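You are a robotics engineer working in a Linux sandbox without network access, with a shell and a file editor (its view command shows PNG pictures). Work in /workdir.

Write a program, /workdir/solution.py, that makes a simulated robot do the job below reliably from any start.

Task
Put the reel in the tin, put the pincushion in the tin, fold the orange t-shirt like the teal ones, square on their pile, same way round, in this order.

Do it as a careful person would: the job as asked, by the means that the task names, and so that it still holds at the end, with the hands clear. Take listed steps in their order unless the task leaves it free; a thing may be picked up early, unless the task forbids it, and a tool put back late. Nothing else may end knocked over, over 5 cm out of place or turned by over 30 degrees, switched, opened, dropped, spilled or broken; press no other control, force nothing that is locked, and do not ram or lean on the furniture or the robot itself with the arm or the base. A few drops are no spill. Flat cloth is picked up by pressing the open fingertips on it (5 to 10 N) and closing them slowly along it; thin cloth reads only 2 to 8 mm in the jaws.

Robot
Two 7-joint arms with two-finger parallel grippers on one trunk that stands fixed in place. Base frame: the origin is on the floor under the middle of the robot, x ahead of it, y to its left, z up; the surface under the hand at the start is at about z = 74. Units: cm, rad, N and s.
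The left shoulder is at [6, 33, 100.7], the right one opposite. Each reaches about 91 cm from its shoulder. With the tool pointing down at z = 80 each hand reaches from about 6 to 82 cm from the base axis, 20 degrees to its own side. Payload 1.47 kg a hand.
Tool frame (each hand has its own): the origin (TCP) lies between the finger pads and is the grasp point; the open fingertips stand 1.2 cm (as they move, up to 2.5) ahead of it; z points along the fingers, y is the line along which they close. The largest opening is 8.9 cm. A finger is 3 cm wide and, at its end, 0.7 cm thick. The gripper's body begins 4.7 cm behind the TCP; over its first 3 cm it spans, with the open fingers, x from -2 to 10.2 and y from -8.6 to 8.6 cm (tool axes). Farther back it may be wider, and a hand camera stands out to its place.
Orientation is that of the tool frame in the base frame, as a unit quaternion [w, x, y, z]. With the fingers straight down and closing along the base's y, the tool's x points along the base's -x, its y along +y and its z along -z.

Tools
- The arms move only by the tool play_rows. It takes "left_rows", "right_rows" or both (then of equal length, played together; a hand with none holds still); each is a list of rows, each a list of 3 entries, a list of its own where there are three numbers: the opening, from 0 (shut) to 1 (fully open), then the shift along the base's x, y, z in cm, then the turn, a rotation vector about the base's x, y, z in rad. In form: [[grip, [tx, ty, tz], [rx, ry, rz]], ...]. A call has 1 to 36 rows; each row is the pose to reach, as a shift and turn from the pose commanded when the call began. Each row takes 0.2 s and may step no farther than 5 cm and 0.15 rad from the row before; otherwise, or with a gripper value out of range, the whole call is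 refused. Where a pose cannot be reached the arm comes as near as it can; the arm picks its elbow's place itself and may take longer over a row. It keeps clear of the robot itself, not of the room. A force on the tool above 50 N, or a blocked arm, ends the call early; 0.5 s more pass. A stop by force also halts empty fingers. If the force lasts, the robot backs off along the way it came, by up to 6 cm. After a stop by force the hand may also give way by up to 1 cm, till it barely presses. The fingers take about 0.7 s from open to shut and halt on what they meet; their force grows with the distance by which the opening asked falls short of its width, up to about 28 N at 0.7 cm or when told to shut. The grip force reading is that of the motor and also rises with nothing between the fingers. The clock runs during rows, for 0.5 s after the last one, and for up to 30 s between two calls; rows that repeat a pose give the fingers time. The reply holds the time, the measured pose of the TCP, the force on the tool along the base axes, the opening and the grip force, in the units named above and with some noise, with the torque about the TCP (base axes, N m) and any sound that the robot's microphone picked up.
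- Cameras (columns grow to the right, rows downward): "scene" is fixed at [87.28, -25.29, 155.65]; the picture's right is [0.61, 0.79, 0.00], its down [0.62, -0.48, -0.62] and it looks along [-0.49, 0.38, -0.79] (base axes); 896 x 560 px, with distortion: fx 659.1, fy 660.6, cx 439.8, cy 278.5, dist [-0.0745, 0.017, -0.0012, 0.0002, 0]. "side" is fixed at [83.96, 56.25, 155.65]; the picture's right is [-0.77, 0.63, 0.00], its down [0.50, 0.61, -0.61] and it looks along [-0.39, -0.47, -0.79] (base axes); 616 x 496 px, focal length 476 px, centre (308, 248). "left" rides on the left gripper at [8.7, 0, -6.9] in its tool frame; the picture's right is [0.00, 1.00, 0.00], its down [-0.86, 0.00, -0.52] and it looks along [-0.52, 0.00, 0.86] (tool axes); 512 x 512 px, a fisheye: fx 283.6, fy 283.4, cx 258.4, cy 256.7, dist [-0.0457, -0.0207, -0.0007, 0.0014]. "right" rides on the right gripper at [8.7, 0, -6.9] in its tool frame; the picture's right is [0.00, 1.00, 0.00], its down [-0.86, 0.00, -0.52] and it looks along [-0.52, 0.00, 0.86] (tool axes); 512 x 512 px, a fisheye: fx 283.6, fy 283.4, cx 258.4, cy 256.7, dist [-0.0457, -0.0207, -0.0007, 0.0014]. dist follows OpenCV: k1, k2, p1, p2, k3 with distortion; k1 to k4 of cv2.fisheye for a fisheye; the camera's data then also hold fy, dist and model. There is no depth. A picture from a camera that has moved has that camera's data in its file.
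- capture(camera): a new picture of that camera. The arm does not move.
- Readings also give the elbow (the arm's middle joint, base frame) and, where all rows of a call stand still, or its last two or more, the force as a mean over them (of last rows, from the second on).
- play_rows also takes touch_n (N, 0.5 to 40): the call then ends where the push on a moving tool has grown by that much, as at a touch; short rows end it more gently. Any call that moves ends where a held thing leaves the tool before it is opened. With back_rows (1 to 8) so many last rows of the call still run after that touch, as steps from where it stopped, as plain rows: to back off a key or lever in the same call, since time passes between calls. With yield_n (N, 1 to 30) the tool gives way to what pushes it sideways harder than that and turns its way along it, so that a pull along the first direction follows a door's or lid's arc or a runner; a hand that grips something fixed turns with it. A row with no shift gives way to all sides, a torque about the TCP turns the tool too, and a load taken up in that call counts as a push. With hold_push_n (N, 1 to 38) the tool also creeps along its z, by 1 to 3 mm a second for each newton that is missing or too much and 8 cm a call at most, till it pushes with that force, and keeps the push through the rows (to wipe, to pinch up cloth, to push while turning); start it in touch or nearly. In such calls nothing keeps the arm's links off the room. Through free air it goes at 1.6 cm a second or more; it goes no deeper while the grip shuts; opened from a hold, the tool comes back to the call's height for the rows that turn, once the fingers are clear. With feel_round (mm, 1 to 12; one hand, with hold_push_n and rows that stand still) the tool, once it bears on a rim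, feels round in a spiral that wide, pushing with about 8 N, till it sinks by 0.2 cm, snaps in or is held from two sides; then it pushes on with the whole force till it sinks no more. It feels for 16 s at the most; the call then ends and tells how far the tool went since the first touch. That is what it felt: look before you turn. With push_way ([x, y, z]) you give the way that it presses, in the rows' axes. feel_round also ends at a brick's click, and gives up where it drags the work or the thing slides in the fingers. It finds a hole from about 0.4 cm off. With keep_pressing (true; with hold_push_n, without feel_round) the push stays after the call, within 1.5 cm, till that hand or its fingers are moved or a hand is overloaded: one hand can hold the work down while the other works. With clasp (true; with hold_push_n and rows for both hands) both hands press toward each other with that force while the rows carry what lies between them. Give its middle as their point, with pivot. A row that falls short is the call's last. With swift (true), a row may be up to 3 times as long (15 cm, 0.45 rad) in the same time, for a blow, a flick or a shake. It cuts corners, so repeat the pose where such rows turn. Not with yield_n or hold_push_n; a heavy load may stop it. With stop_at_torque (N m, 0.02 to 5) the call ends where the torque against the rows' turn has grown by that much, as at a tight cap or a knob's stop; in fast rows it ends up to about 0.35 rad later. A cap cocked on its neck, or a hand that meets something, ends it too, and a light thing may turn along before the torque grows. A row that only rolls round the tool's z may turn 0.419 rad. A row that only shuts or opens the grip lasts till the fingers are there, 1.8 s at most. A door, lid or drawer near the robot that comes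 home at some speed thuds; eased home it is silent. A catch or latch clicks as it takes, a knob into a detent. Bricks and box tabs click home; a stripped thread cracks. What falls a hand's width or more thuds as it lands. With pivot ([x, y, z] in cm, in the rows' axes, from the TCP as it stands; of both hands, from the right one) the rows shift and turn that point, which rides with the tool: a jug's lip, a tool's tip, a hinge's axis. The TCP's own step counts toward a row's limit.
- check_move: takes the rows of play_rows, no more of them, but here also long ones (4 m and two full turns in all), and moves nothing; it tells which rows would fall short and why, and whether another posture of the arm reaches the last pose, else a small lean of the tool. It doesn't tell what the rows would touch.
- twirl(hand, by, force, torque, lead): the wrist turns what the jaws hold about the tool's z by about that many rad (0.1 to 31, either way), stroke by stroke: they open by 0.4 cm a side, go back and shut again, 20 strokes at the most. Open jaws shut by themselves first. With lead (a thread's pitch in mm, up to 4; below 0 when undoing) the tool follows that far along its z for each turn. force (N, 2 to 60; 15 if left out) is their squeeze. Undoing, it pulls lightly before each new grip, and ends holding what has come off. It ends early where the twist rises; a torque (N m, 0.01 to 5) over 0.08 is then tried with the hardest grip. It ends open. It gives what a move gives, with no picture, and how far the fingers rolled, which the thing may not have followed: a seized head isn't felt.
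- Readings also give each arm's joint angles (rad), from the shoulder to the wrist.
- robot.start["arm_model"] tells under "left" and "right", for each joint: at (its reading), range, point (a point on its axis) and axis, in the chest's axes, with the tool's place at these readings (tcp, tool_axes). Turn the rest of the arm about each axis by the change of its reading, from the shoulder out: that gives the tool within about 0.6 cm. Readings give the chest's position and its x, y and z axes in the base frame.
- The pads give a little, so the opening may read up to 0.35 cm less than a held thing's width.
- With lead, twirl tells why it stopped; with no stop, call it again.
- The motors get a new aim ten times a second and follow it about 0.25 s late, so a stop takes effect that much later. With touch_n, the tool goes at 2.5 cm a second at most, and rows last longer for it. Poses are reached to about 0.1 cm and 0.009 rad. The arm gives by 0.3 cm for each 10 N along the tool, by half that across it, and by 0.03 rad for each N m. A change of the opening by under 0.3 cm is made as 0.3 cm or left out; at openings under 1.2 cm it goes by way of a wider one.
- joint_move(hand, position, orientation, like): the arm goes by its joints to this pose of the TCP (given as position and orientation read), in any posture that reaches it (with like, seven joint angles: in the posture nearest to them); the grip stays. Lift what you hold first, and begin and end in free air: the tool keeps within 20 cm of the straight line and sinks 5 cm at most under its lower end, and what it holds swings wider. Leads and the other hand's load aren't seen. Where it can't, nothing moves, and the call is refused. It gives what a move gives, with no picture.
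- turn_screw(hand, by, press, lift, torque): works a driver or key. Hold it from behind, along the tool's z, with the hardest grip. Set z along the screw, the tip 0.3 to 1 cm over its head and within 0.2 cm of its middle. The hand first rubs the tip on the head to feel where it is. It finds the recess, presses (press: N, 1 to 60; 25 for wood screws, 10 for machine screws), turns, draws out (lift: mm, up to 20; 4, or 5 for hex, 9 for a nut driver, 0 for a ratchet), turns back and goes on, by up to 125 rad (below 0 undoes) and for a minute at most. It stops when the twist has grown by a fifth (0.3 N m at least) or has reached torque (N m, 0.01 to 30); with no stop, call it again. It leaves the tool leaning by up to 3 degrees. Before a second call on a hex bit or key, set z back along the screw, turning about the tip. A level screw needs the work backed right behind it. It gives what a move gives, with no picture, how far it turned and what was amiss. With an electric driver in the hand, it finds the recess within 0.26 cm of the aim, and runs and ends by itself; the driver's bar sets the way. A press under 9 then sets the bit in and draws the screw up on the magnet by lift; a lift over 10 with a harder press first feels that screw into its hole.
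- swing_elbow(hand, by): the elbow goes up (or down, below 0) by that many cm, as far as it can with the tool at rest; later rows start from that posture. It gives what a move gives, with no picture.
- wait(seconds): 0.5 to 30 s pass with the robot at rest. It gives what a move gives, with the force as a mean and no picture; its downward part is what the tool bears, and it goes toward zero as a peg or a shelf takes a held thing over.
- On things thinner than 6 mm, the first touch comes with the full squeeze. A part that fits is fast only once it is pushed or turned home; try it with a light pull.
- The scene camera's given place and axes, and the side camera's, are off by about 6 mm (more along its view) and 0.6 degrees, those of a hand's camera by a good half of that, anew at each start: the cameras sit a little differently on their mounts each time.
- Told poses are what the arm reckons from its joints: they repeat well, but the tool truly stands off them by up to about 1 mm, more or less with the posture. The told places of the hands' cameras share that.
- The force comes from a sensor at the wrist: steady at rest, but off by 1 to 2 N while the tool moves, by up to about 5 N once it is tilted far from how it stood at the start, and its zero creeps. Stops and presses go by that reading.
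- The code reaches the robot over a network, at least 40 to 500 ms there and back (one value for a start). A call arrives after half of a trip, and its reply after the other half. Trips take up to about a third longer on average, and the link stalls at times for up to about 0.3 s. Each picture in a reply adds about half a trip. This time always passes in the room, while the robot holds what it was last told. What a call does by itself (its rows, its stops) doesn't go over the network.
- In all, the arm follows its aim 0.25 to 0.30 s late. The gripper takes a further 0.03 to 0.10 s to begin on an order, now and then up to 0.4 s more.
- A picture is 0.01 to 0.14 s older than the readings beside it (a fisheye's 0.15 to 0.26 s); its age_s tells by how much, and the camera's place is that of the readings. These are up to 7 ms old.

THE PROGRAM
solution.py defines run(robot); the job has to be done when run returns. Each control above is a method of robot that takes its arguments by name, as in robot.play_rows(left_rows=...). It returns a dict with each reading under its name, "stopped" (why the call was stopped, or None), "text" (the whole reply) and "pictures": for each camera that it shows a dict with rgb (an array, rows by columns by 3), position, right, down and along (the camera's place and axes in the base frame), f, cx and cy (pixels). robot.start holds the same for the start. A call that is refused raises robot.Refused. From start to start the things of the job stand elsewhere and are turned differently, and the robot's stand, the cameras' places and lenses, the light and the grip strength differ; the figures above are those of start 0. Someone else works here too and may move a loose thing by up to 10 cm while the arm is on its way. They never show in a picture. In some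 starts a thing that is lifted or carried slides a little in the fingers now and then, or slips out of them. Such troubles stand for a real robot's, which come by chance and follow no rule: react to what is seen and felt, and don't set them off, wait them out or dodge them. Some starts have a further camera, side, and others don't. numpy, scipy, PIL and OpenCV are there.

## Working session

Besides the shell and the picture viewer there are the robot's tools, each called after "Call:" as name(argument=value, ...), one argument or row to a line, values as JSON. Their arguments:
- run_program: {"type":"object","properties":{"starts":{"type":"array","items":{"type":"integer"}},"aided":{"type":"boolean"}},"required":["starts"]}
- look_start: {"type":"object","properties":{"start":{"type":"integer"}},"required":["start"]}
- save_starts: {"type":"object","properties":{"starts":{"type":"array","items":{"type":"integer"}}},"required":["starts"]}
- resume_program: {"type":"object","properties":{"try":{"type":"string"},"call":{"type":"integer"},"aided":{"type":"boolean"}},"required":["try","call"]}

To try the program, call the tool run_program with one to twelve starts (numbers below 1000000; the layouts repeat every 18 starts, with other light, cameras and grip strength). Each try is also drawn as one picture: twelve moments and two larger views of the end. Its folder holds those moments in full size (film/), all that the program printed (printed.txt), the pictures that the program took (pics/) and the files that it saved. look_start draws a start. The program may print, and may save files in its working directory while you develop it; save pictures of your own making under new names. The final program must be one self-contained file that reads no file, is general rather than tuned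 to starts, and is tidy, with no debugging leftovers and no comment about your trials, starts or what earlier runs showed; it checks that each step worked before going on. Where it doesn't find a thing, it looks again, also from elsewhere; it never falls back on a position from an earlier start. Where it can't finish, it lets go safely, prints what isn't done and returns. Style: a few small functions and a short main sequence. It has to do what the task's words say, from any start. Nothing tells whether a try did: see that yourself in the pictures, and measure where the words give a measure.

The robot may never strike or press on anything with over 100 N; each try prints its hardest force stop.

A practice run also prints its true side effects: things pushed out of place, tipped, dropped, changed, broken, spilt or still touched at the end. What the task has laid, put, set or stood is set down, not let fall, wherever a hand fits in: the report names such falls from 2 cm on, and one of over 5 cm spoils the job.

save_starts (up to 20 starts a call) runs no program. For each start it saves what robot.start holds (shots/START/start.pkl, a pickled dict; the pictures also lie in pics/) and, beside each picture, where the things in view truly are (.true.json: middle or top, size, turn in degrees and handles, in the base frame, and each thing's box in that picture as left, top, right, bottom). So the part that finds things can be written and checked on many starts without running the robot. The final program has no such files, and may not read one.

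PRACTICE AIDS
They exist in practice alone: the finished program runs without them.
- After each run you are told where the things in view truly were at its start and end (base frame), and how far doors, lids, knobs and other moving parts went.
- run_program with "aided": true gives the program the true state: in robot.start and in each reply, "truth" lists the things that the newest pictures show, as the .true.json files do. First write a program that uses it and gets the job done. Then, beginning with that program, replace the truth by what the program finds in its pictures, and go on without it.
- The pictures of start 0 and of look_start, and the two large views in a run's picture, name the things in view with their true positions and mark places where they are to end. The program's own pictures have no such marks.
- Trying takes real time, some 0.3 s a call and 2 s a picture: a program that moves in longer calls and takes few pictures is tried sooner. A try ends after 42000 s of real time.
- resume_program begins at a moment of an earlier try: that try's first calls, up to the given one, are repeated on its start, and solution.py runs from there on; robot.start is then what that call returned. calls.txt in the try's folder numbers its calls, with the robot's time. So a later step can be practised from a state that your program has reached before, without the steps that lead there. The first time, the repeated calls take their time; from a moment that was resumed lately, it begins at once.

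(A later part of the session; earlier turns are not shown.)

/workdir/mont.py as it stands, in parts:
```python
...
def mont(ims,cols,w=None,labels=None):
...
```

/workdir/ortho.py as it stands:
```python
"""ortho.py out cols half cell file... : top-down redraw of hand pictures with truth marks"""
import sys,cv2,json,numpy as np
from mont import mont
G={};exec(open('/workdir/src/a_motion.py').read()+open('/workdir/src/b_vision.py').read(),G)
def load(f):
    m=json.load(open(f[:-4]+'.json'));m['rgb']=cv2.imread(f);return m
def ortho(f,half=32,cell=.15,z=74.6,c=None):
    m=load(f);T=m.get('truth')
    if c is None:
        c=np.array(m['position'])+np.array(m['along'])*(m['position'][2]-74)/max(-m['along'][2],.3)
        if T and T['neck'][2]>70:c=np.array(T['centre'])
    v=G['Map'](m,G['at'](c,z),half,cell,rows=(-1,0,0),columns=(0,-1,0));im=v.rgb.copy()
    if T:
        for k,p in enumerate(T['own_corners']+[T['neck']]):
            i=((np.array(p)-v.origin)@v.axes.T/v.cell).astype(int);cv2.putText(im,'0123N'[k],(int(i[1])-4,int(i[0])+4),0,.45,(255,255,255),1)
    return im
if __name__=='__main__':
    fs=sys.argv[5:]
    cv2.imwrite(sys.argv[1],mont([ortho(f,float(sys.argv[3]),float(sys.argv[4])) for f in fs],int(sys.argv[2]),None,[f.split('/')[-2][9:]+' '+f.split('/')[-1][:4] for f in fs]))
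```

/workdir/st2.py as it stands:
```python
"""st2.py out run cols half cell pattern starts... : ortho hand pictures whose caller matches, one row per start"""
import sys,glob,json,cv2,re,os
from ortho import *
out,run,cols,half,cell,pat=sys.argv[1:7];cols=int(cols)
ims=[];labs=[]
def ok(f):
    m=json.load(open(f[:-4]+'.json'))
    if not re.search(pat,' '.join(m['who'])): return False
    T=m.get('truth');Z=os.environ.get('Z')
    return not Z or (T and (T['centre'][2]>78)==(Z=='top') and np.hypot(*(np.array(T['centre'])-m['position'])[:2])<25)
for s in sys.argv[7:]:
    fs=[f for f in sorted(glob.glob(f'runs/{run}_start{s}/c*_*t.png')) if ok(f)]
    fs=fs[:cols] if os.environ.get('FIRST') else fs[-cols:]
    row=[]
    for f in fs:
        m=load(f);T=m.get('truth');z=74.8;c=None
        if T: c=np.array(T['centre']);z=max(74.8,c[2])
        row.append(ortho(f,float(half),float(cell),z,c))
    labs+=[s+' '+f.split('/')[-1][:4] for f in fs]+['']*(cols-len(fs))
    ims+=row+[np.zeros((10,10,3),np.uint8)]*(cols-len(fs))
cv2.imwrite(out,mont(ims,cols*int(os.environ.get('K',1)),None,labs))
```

View /workdir/view/a.png

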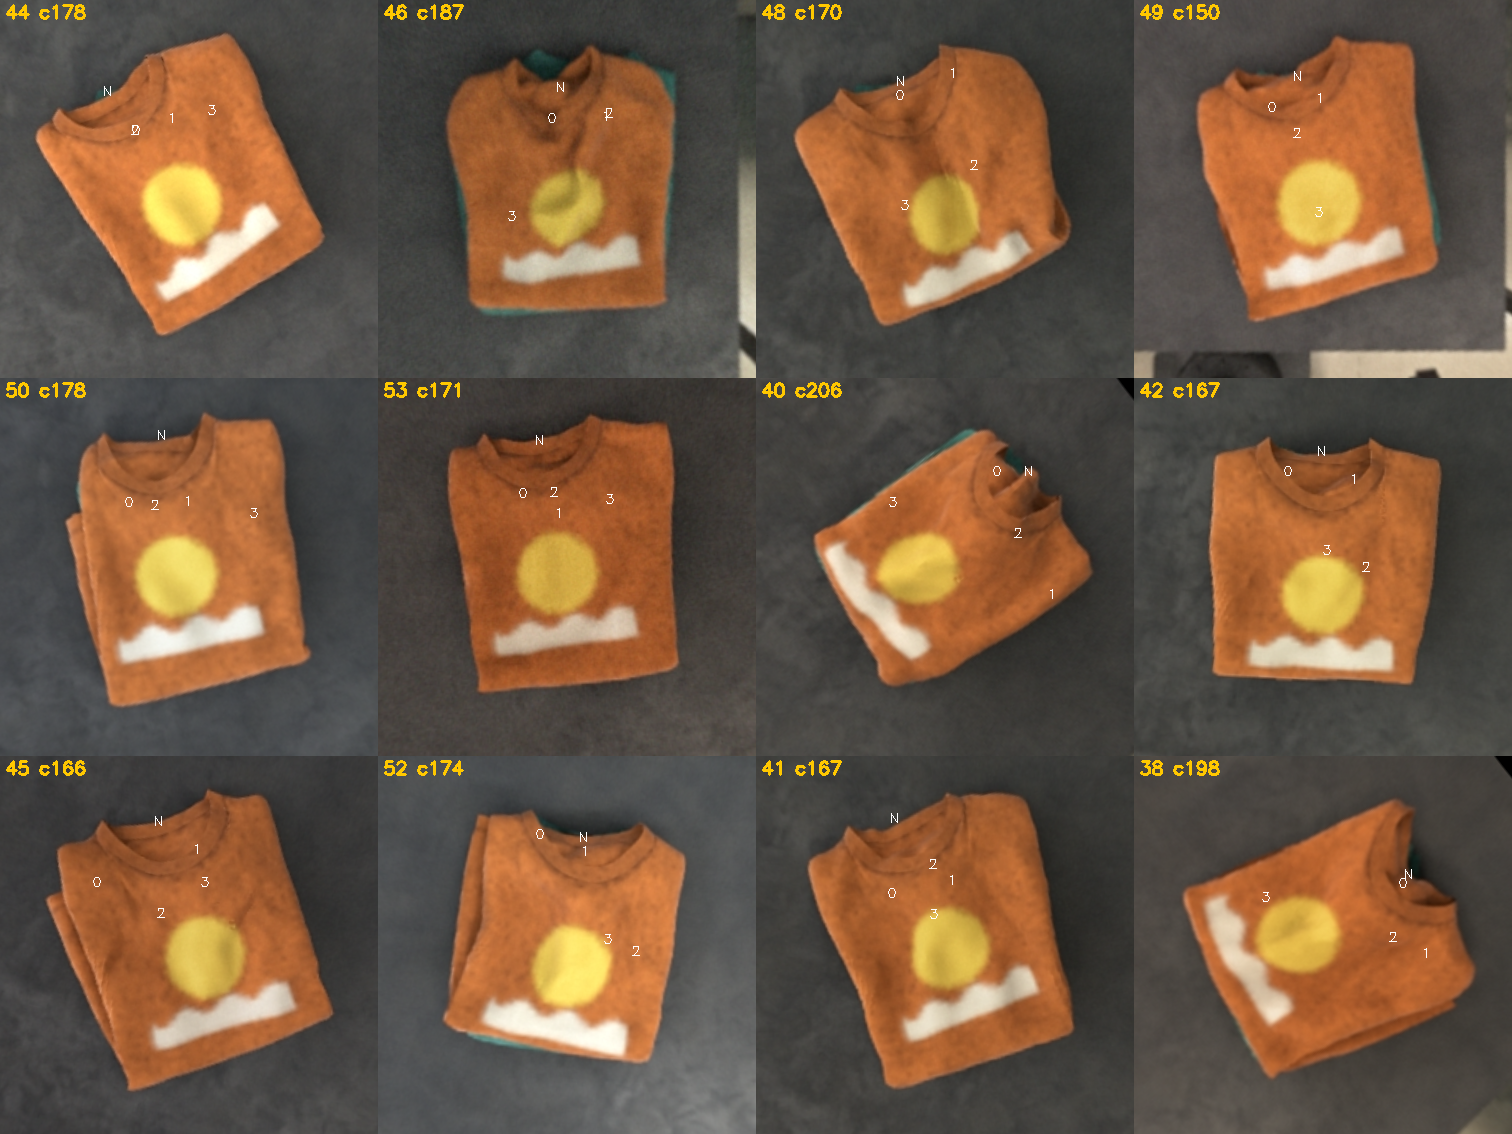

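```bash
cd /workdir; cat > seq2.py <<'E'
"""seq2.py out run starts... : per start: flat, strip(s) last, bundle on table, on pile first, on pile last"""
import sys,glob,json,cv2,re
from ortho import *
out,run=sys.argv[1:3];ims=[];labs=[]
for s in sys.argv[3:]:
    fs=sorted(glob.glob(f'runs/{run}_start{s}/c*_*t.png'));M={f:json.load(open(f[:-4]+'.json')) for f in fs}
    w=lambda p:[f for f in fs if re.search(p,' '.join(M[f]['who']))]
    flat=w('lay_out')[-1:];strip=w('see_strip');b=w('see_bundle')
    for f,half in [(x,27) for x in flat+strip[:1]+strip[-1:]]+[(x,17) for x in b[:1]+b[-1:]]:
        T=M[f]['truth'];c=np.array(T['centre']) if T else None
        ims.append(ortho(f,half,half/130,max(74.8,c[2]) if T else 75,c));labs.append(s+' '+f.split('/')[-1][:4])
cv2.imwrite(out,mont(ims,5,None,labs))
E
python3 seq2.py view/a.png 018 46 40 45 50 52; for s in 46 40 45; do echo == $s; grep '^M' runs/018_start$s/log.txt | sed -n '/M flat/,/M misfit/p' | grep -v -E 'press|teal 4|leg' | cut -c1-215; done
```

```text
== 46
M flat t153 True (s-0.4 d41.2 a179) [[0.1,-14.9],[0.9,13.8],[31.3,15.6],[34.5,-17.8],[41.9,0.2]] z77.3
M grip True [0.44]
M side [30.0,-19.8] [30.0,-1.1]
M grip True [0.48]
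M side [30.0,21.0] [30.0,-0.1]
M strip t186 (s-0.7 d41.1 a175) [11.5,13.3,9.1,9.5,9.8] [13.5,12.6,8.9,9.0,9.4] L [41.5,42.3,41.1] [[4.3,-15.4],[4.3,14.8],[31.5,4.1],[34.1,0.4],[42.0,0.8]] z78.2
M grip True [0.24]
M side [5.4,-14.6] [3.0,-3.0]
M grip True [0.32]
M side [7.0,14.6] [3.0,3.0]
M strip t220 (s-0.3 d42.5 a176) [8.3,8.8,9.1,9.5,9.9] [8.8,8.9,8.6,9.0,9.7] L [42.2,42.8,41.6] [[3.6,-4.6],[2.1,0.6],[32.3,4.0],[34.7,0.3],[42.6,0.6]] z78.1
M slide (s0.6 d30.6 a176) (s-0.7 d37.2 a180) ()
M strip t235 (s-0.5 d49.8 a179) [8.3,8.9,9.2,9.5,10.0] [9.1,9.1,8.8,9.1,9.7] L [42.2,42.8,41.9] [[4.2,-4.2],[2.8,1.1],[32.9,4.5],[35.2,0.7],[43.2,0.9]] z78.1
M grip True [0.36, 0.68]
M across 19.6 (s-0.0 d24.8 a-1)
M see t263 orange 1.2 (s-0.5 d25.5 a1) [22.4,18.8] ends [11.5,11.8] [9.1,9.6,10.3] [9.1,9.6,8.8]  [[5.1,1.8],[4.5,-1.8],[3.5,-3.1],[-3.9,5.9],[12.0,-0.9]] z78.7
M slide (s-36.7 d28.4 a-0) (s-25.0 d16.5 a9) (4.2, 7)
M slide (s-27.3 d18.4 a2) (s-25.0 d16.5 a9) (4.2, 7)
M see t295 orange 1.2 (s-0.5 d25.5 a1) [22.4,18.8] ends [11.5,11.9] [9.2,9.6,10.2] [9.2,9.4,8.9]  [[5.0,1.8],[4.5,-1.8],[3.5,-3.2],[-4.0,5.9],[11.9,-0.9]] z78.7
M grip True [0.76, 0.8]
M see t318 orange 5.4 (s-25.4 d16.4 a9) [22.2,19.0] ends [11.7,12.0] [8.9,9.5,10.3] [8.8,9.9,10.1] [('[-0.9,1.0]', 2), ('[3.2,-2.5]', -5)] [[5.9,0.7],[5.7,-4.1],[5.9,-4.6],[-2.1,4.9],[8.2,-0.3]] z82.1
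M misfit 0.6 [0.4,0.6] [-0.3,-0.1]
== 40
M flat t200 True (s38.9 d22.5 a-90) [[1.2,-13.8],[0.9,14.6],[30.6,16.9],[30.6,-16.8],[41.9,-1.5]] z77.3
M grip True [0.44]
M side [30.0,-19.5] [30.0,-1.4]
M grip True [0.28]
M side [30.0,18.6] [30.0,2.3]
M strip t224 (s37.3 d23.2 a-90) [14.8,12.1,8.5,8.2,8.4] [14.1,10.8,9.7,9.6,9.1] L [39.6,40.1,40.9] [[3.7,-14.6],[3.7,14.5],[30.0,3.2],[30.4,-6.9],[40.5,-2.0]] z78.2
M grip True [0.39]
M side [6.5,-13.4] [3.0,-3.8]
M grip True [0.53]
M side [6.7,15.1] [3.0,3.0]
M strip t248 (s39.5 d21.1 a-88) [6.0,6.5,9.3,8.9,8.7] [6.6,7.4,8.2,8.9,8.9] L [40.7,40.7,40.8] [[2.6,-6.4],[4.0,4.2],[30.7,4.1],[30.3,-6.1],[40.7,-2.1]] z79.4
M slide (s27.6 d21.4 a-88) (s36.1 d19.7 a-100) ()
M strip t260 (s47.8 d20.5 a-92) [6.0,6.4,8.6,8.9,8.9] [5.3,7.5,8.6,8.9,8.8] L [40.8,41.0,41.5] [[3.4,-5.5],[5.0,4.5],[30.9,4.2],[30.9,-6.1],[41.1,-1.6]] z79.1
M slide (s15.8 d19.3 a-92) (s17.3 d16.0 a-99) ()
M strip t272 (s47.7 d21.3 a-99) [6.1,6.9,9.2,8.9,8.7] [5.4,7.7,8.8,9.1,8.6] L [39.7,40.1,40.4] [[3.4,-5.4],[4.5,4.4],[31.1,4.3],[30.0,-6.4],[40.2,-2.1]] z79.1
M grip True [0.32, 0.48]
M across 22.0 (s19.9 d16.9 a81)
M see t300 orange 1.2 (s20.8 d17.2 a86) [20.8,16.9] ends [10.6,11.0] [9.1,8.7,7.5] [8.9,8.3,7.9]  [[6.3,3.6],[2.6,-6.9],[6.6,-1.7],[-3.6,7.6],[7.7,1.9]] z79.4
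M slide (s20.8 d17.2 a86) (s26.2 d10.6 a88) (0.5,)
M see t312 orange 1.2 (s26.3 d11.1 a90) [21.8,17.4] ends [11.4,11.7] [8.8,8.9,8.8] [8.6,8.6,8.2]  [[5.8,3.5],[1.8,-7.5],[5.7,-2.5],[-4.0,7.4],[10.0,2.4]] z78.9
M slide (s-25.5 d36.9 a-26) (s-2.8 d11.7 a61) (4.2, 7)
M see t334 orange 1.2 (s26.4 d11.1 a89) [21.8,17.4] ends [11.4,11.8] [8.8,8.9,8.8] [8.6,8.6,8.1]  [[5.7,3.6],[1.8,-7.5],[5.7,-2.4],[-4.2,7.3],[9.9,2.5]] z78.9
M grip True [0.81, 0.69]
M see t362 orange 5.4 (s-2.7 d12.2 a58) [21.2,16.2] ends [11.1,11.6] [8.0,8.6,8.2] [8.2,8.3,7.7] [('[-0.2,-0.0]', 3), ('[0.5,-0.4]', 0)] [[7.4,4.5],[5.9,-7.7],[6.1,-1.6],[-2.0,6.6],[9.4,2.8]] z83.3
M misfit 0.9 [-0.8,0.9] [0.6,-0.4]
== 45
M flat t186 True (s-7.6 d44.9 a-179) [[-0.2,-14.9],[0.4,14.5],[31.4,22.8],[33.3,-21.6],[42.3,-0.1]] z76.8
M grip True [0.32]
M side [30.0,-23.3] [30.0,2.4]
M grip True [0.24]
M side [30.0,23.9] [30.0,-3.0]
M strip t218 (s-8.2 d45.5 a180) [11.4,10.5,9.5,9.4,9.4] [11.6,11.1,9.9,9.0,8.8] L [44.0,42.8,43.4] [[0.3,-8.2],[1.6,8.8],[32.4,-4.3],[32.7,4.7],[43.0,0.5]] z77.3
M grip True [0.45]
M side [2.5,11.9] [2.5,5.0]
M strip t231 (s-6.6 d45.8 a-178) [8.4,9.4,10.2,9.9,9.4] [9.9,9.8,9.2,8.8,8.7] L [44.6,43.4,44.1] [[0.3,-6.5],[2.7,3.4],[32.3,-4.0],[33.3,4.9],[43.4,0.1]] z77.3
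M slide (s-7.1 d33.8 a-178) (s-6.9 d37.3 a-180) ()
M strip t243 (s-6.6 d48.8 a-179) [8.8,9.6,10.0,9.8,9.4] [10.0,10.0,9.2,8.8,8.6] L [44.3,43.0,43.6] [[0.1,-6.6],[2.6,3.7],[32.2,-4.0],[33.0,4.9],[43.2,0.3]] z77.3
M grip True [0.35, 0.32]
M across 15.4 (s-7.1 d27.4 a1)
M see t269 orange 1.2 (s-6.7 d28.3 a2) [22.8,19.9] ends [11.6,12.8] [9.9,10.4,10.6] [10.5,10.2,9.7]  [[7.1,7.3],[5.4,-2.6],[-0.5,2.4],[0.5,-4.9],[10.5,-1.0]] z77.8
M slide (s-42.8 d22.7 a25) (s-31.3 d14.2 a3) (4.2, 7)
M see t289 orange 1.2 (s-6.6 d28.4 a2) [22.9,20.0] ends [11.6,12.8] [9.8,10.5,10.5] [10.6,10.3,9.6]  [[7.0,7.2],[5.2,-2.7],[-0.6,2.4],[0.3,-5.0],[10.4,-1.2]] z77.8
M grip True [0.77, 0.83]
M see t314 orange 5.4 (s-31.6 d14.1 a2) [23.1,20.5] ends [12.0,12.1] [9.5,10.6,11.0] [10.1,10.4,10.7] [('[-0.1,0.4]', 2), ('[1.2,-0.1]', -1)] [[6.9,5.9],[6.8,-3.6],[2.5,1.6],[3.8,-3.1],[10.1,-0.9]] z81.3
M misfit 1.9 [-0.9,-1.9] [1.1,1.3]
```

View /workdir/view/a.png

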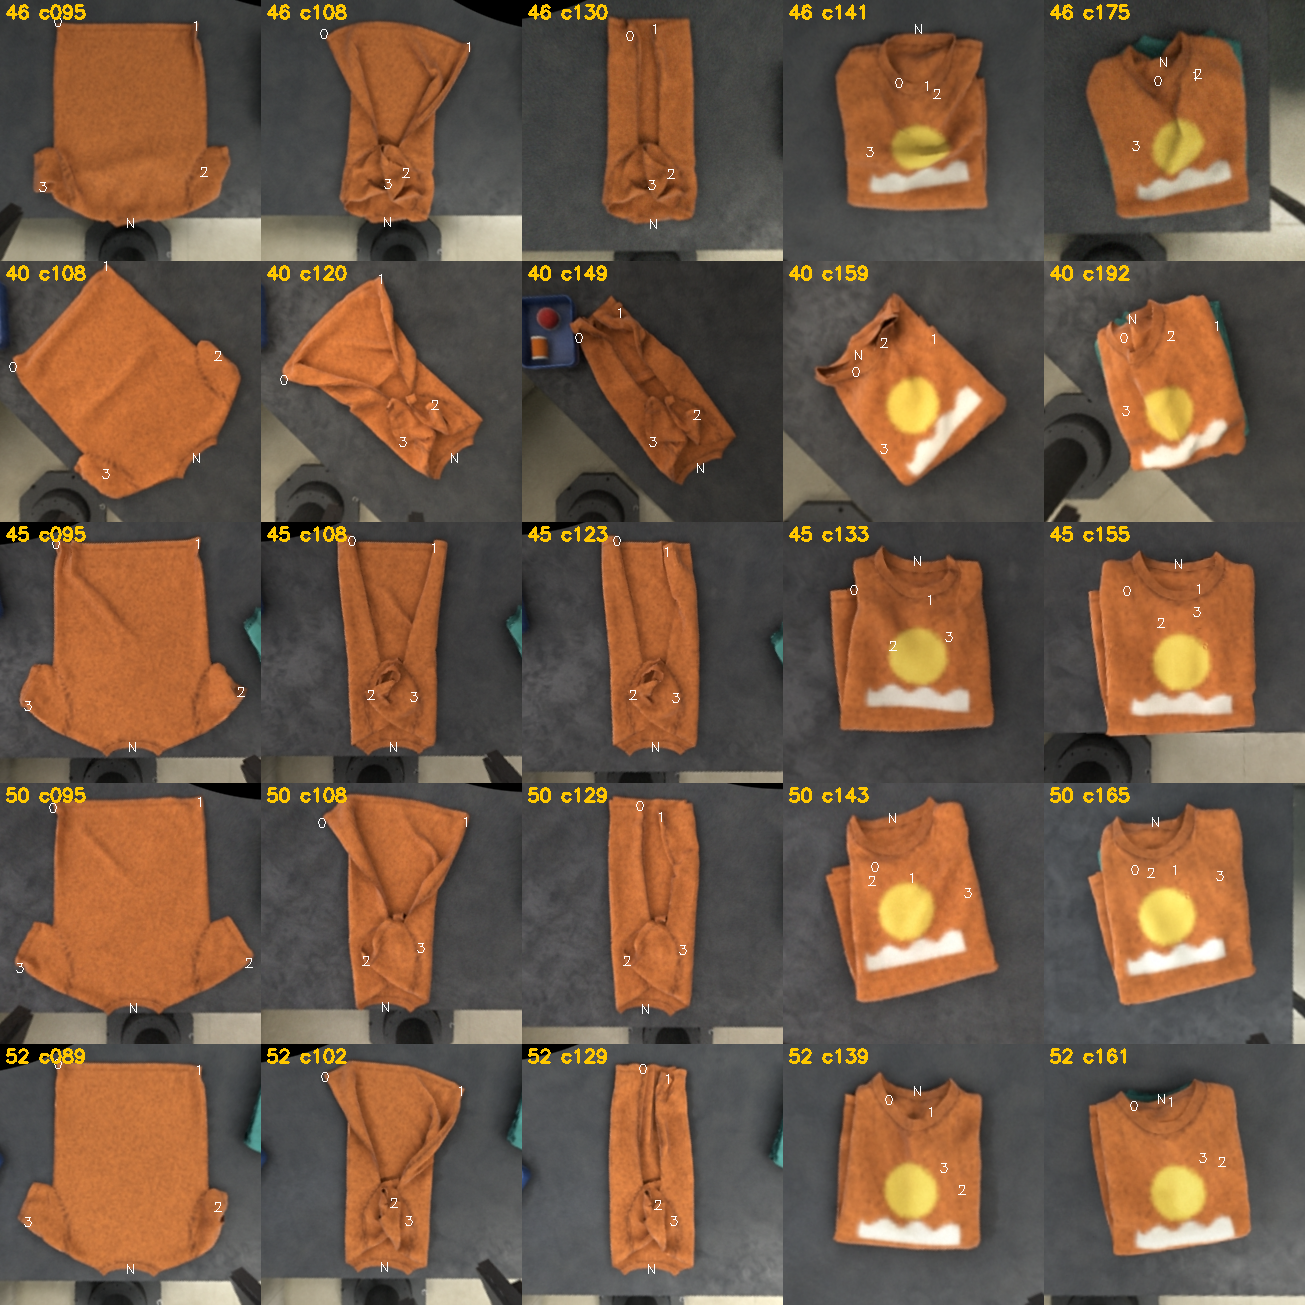

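```bash
cd /workdir; grep '^M' runs/018_start46/log.txt | grep -E 'teal|M slide|M press|lanes|M flat' | sed -e 's/ends.*\[(/ [(/' | cut -c1-170;  echo; for s in 44 48 49 50 53 40 42 45 52 41 38; do echo == $s; grep '^M' runs/018_start$s/log.txt | grep -E 'M see.*teal' | sed -e 's/ends.*\[(/ [(/' -e 's/)\] .*/)]/' -e 's/M see//' -e "s/'//g" | cut -c1-120; done
```

```text
M see t68 teal 4.2 (s-21.4 d28.5 a-5) [20.8,17.1]  [('[-0.0,-0.4]', 0), ('[1.1,-1.6]', -3)] 
M lanes t72 (s15.8 d46.0 a-180) (s15.8 d46.0 a-180) 7.5
M see t77 teal 4.2 (s-21.4 d28.5 a-5) [20.7,17.1]  [('[0.0,-0.4]', 0), ('[1.1,-1.6]', -3)] 
M press -0.6 [-2.5,-0.4,6.3]
M slide (s-21.4 d28.5 a-5) (s-37.1 d28.5 a0) (4.2, 7)
M see t90 teal 4.2 (s-36.6 d28.4 a-0) [20.6,17.1]  [('[0.0,-0.4]', 0), ('[1.0,-1.3]', -3)] 
M lanes t90 (s-0.5 d46.0 a-180) (s-0.5 d46.0 a-180) 4.5
M flat t153 True (s-0.4 d41.2 a179) [[0.1,-14.9],[0.9,13.8],[31.3,15.6],[34.5,-17.8],[41.9,0.2]] z77.3
M press 0.6 [-0.7,-0.1,3.7]
M slide (s0.6 d30.6 a176) (s-0.7 d37.2 a180) ()
M see t266 teal 4.2 (s-36.7 d28.4 a-0) [20.7,17.0]  [('[-0.0,-0.4]', 0), ('[1.0,-1.3]', -3)] 
M press -0.6 [-2.4,0.4,6.1]
M slide (s-36.7 d28.4 a-0) (s-25.0 d16.5 a9) (4.2, 7)
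M see t279 teal 4.2 (s-27.3 d18.4 a2) [22.6,19.2]  [('[-1.1,0.9]', 2), ('[2.8,-3.0]', -6)] 
M press -0.7 [-0.8,0.1,6.8]
M slide (s-27.3 d18.4 a2) (s-25.0 d16.5 a9) (4.2, 7)
M see t290 teal 4.2 (s-25.5 d16.6 a8) [22.6,19.3]  [('[-1.0,1.1]', 2), ('[3.1,-2.4]', -5)] 
M see t319 teal+orange 5.2 (s-25.3 d16.8 a7) [22.6,19.2]  [('[-1.3,0.9]', 4), ('[2.9,-2.4]', -3)] [[5.5,0.9],[5.5,-4.0],[5.7,-4.4],[-2.6,4.8],[7.8,-0.0]] z82.1
M press 0.2 [-2.9,0.3,10.3]
M slide (s-25.3 d16.8 a7) (s-21.4 d28.5 a1) (4.9, 12)
M see t332 teal+orange 5.2 (s-21.9 d27.3 a1) [22.6,18.9]  [('[-1.5,0.9]', 3), ('[2.5,-2.8]', -4)] [[5.5,0.9],[5.5,-4.0],[5.8,-4.2],[-3.2,4.7],[8.2,0.1]] z81.8

== 44
 t90 teal 4.2 (s-4.7 d29.7 a33) [20.6,17.0]  [([-0.0,0.2], -1), ([0.7,-0.9], -3)]
 t101 teal 4.2 (s-4.7 d29.7 a33) [20.6,17.1]  [([-0.1,0.1], -1), ([0.7,-0.9], -3)]
 t120 teal 4.2 (s-33.8 d29.4 a2) [20.3,16.9]  [([0.0,0.1], 0), ([1.2,-0.2], -3)]
 t324 teal 4.2 (s-33.8 d29.5 a1) [20.5,17.0]  [([-0.1,0.1], 0), ([1.1,-0.2], -3)]
 t341 teal 4.2 (s-24.2 d19.8 a6) [21.1,17.8]  [([-0.5,0.5], 1), ([1.8,-0.9], -2)]
 t384 teal+orange 5.2 (s-23.7 d19.7 a5) [22.4,19.0]  [([-0.4,0.0], 2), ([1.9,-1.3], -1)]
 t402 teal+orange 5.2 (s-5.3 d29.6 a27) [22.2,19.0]  [([-0.4,0.0], 1), ([1.4,-2.0], -2)]
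== 48
 t94 teal 4.2 (s-31.5 d33.7 a28) [20.8,17.3]  [([-0.2,-0.2], 0), ([0.6,-1.3], -3)]
 t306 teal 4.2 (s-31.5 d33.7 a27) [20.8,17.3]  [([-0.2,-0.1], 0), ([0.6,-1.3], -3)]
 t324 teal 4.2 (s-22.3 d24.4 a14) [20.9,17.3]  [([-0.2,-0.2], 0), ([1.1,-0.5], -3)]
 t358 teal+orange 5.2 (s-22.3 d24.6 a15) [20.4,20.6]  [([-0.4,-0.2], -1), ([1.0,-0.5], -4)]
 t374 teal+orange 5.2 (s-30.9 d33.0 a22) [20.8,20.7]  [([-0.3,-0.2], -2), ([0.8,-0.9], -5)]
== 49
 t81 teal 4.2 (s-26.3 d19.3 a10) [20.7,17.1]  [([-0.3,-0.3], 1), ([1.0,-0.5], -2)]
 t259 teal 4.2 (s-28.1 d19.9 a14) [20.8,18.4]  [([-0.6,0.4], -2), ([1.2,-1.6], 0)]
 t271 teal 4.2 (s-26.0 d18.8 a13) [20.9,18.5]  [([-0.5,0.4], -2), ([1.2,-1.6], 0)]
 t301 teal+orange 5.2 (s-25.7 d19.0 a12) [22.3,19.5]  [([-0.8,0.1], -1), ([0.9,-1.8], 1)]
== 50
 t72 teal 4.2 (s-4.7 d29.4 a3) [20.9,17.3]  [([-0.2,-0.1], 0), ([1.2,-0.7], -3)]
 t81 teal 4.2 (s-4.6 d29.4 a3) [21.0,17.4]  [([-0.2,-0.2], 0), ([1.2,-0.8], -3)]
 t94 teal 4.2 (s-27.3 d28.9 a-1) [20.8,17.1]  [([0.2,0.2], 1), ([1.2,-0.6], -2)]
 t272 teal 4.2 (s-27.1 d29.2 a-1) [21.0,17.3]  [([-0.1,-0.0], 0), ([0.9,-0.8], -3)]
 t285 teal 4.2 (s-22.5 d23.6 a10) [20.9,17.3]  [([-0.1,-0.1], 0), ([1.2,-0.1], -2)]
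 t316 teal+orange 5.2 (s-22.4 d23.3 a9) [23.5,19.2]  [([0.1,-0.2], 1), ([1.4,-0.2], -1)]
 t331 teal+orange 5.2 (s-5.4 d28.9 a9) [23.3,19.1]  [([0.4,-0.0], 2), ([1.7,-0.2], -1)]
== 53
 t83 teal 4.2 (s-31.3 d23.1 a1) [20.7,17.1]  [([-0.6,-0.3], 0), ([0.4,-1.1], -3)]
 t274 teal 4.2 (s-31.3 d23.1 a1) [20.8,17.0]  [([-0.6,-0.2], 0), ([0.4,-1.1], -3)]
 t286 teal 4.2 (s-26.9 d19.1 a4) [20.8,17.1]  [([-0.6,-0.2], 0), ([0.7,-0.8], -3)]
 t317 teal+orange 5.2 (s-26.3 d19.2 a7) [23.4,19.6]  [([-0.7,-0.7], -3), ([0.5,-1.4], -6)]
 t329 teal+orange 5.2 (s-30.5 d22.5 a5) [23.3,19.5]  [([-0.6,-0.4], -3), ([0.5,-1.1], -6)]
== 40
 t90 teal 4.2 (s-25.2 d36.7 a-26) [20.5,16.9]  [([0.3,-0.4], -1), ([1.0,-0.8], -3)]
 t315 teal 4.2 (s-25.5 d36.9 a-26) [20.5,16.9]  [([-0.0,-0.3], 0), ([0.7,-0.7], -2)]
 t332 teal 4.2 (s-2.6 d12.5 a60) [20.6,17.1]  [([-0.5,0.2], 1), ([0.2,-0.3], -2)]
 t370 teal+orange 5.2 (s-2.8 d12.5 a56) [21.4,16.9]  [([-0.3,0.2], 4), ([0.4,-0.2], 1)]
 t385 teal+orange 5.2 (s-23.8 d36.9 a-15) [21.1,17.3]  [([-0.2,0.2], 3), ([0.9,-0.9], 0)]
== 42
 t82 teal 4.2 (s-36.5 d36.6 a-11) [20.7,17.1]  [([-0.0,-0.2], 0), ([1.0,-1.3], -3)]
 t286 teal 4.2 (s-36.7 d36.6 a-11) [20.7,17.0]  [([-0.0,-0.0], 0), ([1.0,-1.1], -3)]
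 t302 teal 4.2 (s-27.4 d19.1 a9) [20.6,17.1]  [([-0.1,-0.1], 0), ([1.3,-0.5], -3)]
 t331 teal+orange 5.2 (s-27.9 d19.3 a7) [21.4,19.8]  [([-0.2,0.3], 2), ([1.2,0.0], -1)]
 t348 teal+orange 5.2 (s-35.8 d36.0 a-3) [21.3,19.8]  [([-0.3,0.3], 2), ([0.8,-0.7], -1)]
== 45
 t78 teal 4.2 (s-42.6 d22.6 a25) [21.2,17.5]  [([-0.1,0.4], -1), ([0.9,-0.5], -3)]
 t272 teal 4.2 (s-42.8 d22.7 a25) [21.1,17.5]  [([0.0,0.3], 0), ([0.9,-0.6], -3)]
 t287 teal 4.2 (s-31.4 d14.2 a4) [21.1,17.5]  [([-0.2,0.2], 0), ([1.1,-0.4], -3)]
 t316 teal+orange 5.2 (s-31.6 d14.2 a2) [23.2,20.6]  [([-0.1,0.4], 2), ([1.2,-0.1], -1)]
 t328 teal+orange 5.2 (s-42.1 d22.2 a19) [23.0,20.7]  [([-0.0,0.6], 1), ([1.2,0.1], -2)]
== 52
 t78 teal 4.2 (s-37.2 d36.6 a-16) [20.9,17.3]  [([-0.2,-0.3], 1), ([0.8,-1.1], -2)]
 t311 teal 4.2 (s-37.4 d36.6 a-16) [20.9,17.3]  [([-0.2,-0.1], 1), ([0.8,-0.9], -2)]
 t326 teal 4.2 (s-25.6 d20.6 a10) [20.8,17.2]  [([-0.2,-0.2], 0), ([1.1,-0.4], -2)]
 t354 teal+orange 5.2 (s-25.7 d20.3 a10) [21.0,19.1]  [([0.1,-0.3], 0), ([1.4,-0.5], -2)]
 t370 teal+orange 5.2 (s-35.4 d35.2 a-8) [20.7,19.2]  [([-0.6,0.1], 2), ([0.6,-1.2], -1)]
== 41
 t96 teal 4.2 (s-22.5 d34.1 a9) [20.6,17.1]  [([0.1,0.5], 0), ([1.5,0.4], -3)]
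 t293 teal 4.2 (s-22.6 d34.0 a10) [20.7,17.0]  [([0.2,0.5], 0), ([1.6,0.4], -3)]
 t309 teal 4.2 (s-15.5 d24.8 a17) [20.7,17.1]  [([0.0,0.5], 0), ([1.3,0.2], -3)]
 t345 teal+orange 5.2 (s-15.9 d24.9 a16) [23.4,19.6]  [([0.0,0.9], 1), ([1.3,0.6], -2)]
 t362 teal+orange 5.2 (s-21.9 d33.6 a16) [23.4,19.6]  [([0.1,0.9], 0), ([1.4,0.6], -3)]
== 38
 t92 teal 4.2 (s-23.0 d37.5 a-31) [20.9,17.2]  [([0.0,-0.5], 0), ([0.6,-1.1], -3)]
 t322 teal 4.2 (s-23.0 d37.5 a-31) [20.9,17.3]  [([-0.0,-0.5], 0), ([0.6,-1.1], -3)]
 t338 teal 4.2 (s-6.0 d14.7 a49) [21.0,17.3]  [([-1.0,0.1], 0), ([-0.4,-0.6], -2)]
 t374 teal+orange 5.2 (s-6.1 d14.6 a50) [22.3,19.3]  [([-0.9,0.1], -1), ([-0.2,-0.6], -3)]
 t389 teal+orange 5.2 (s-22.0 d37.6 a-22) [22.3,19.3]  [([-0.8,-0.2], 0), ([-0.0,-0.8], -2)]
```

```bash
cd /workdir; K=1 FIRST=1 python3 st2.py view/b.png 018 6 25 .2 'see_folded' 46; python3 - <<'E'
import glob,json,sys
sys.path.insert(0,'/workdir')
from ortho import *
fs=[f for f in sorted(glob.glob('runs/018_start46/c*_*t.png')) if 'look:' in ' '.join(json.load(open(f[:-4]+'.json'))['who'])]
cv2.imwrite('view/b.png',mont(fs,4,380,[f[-14:] for f in fs]))
E
```

```text
(no output)
```

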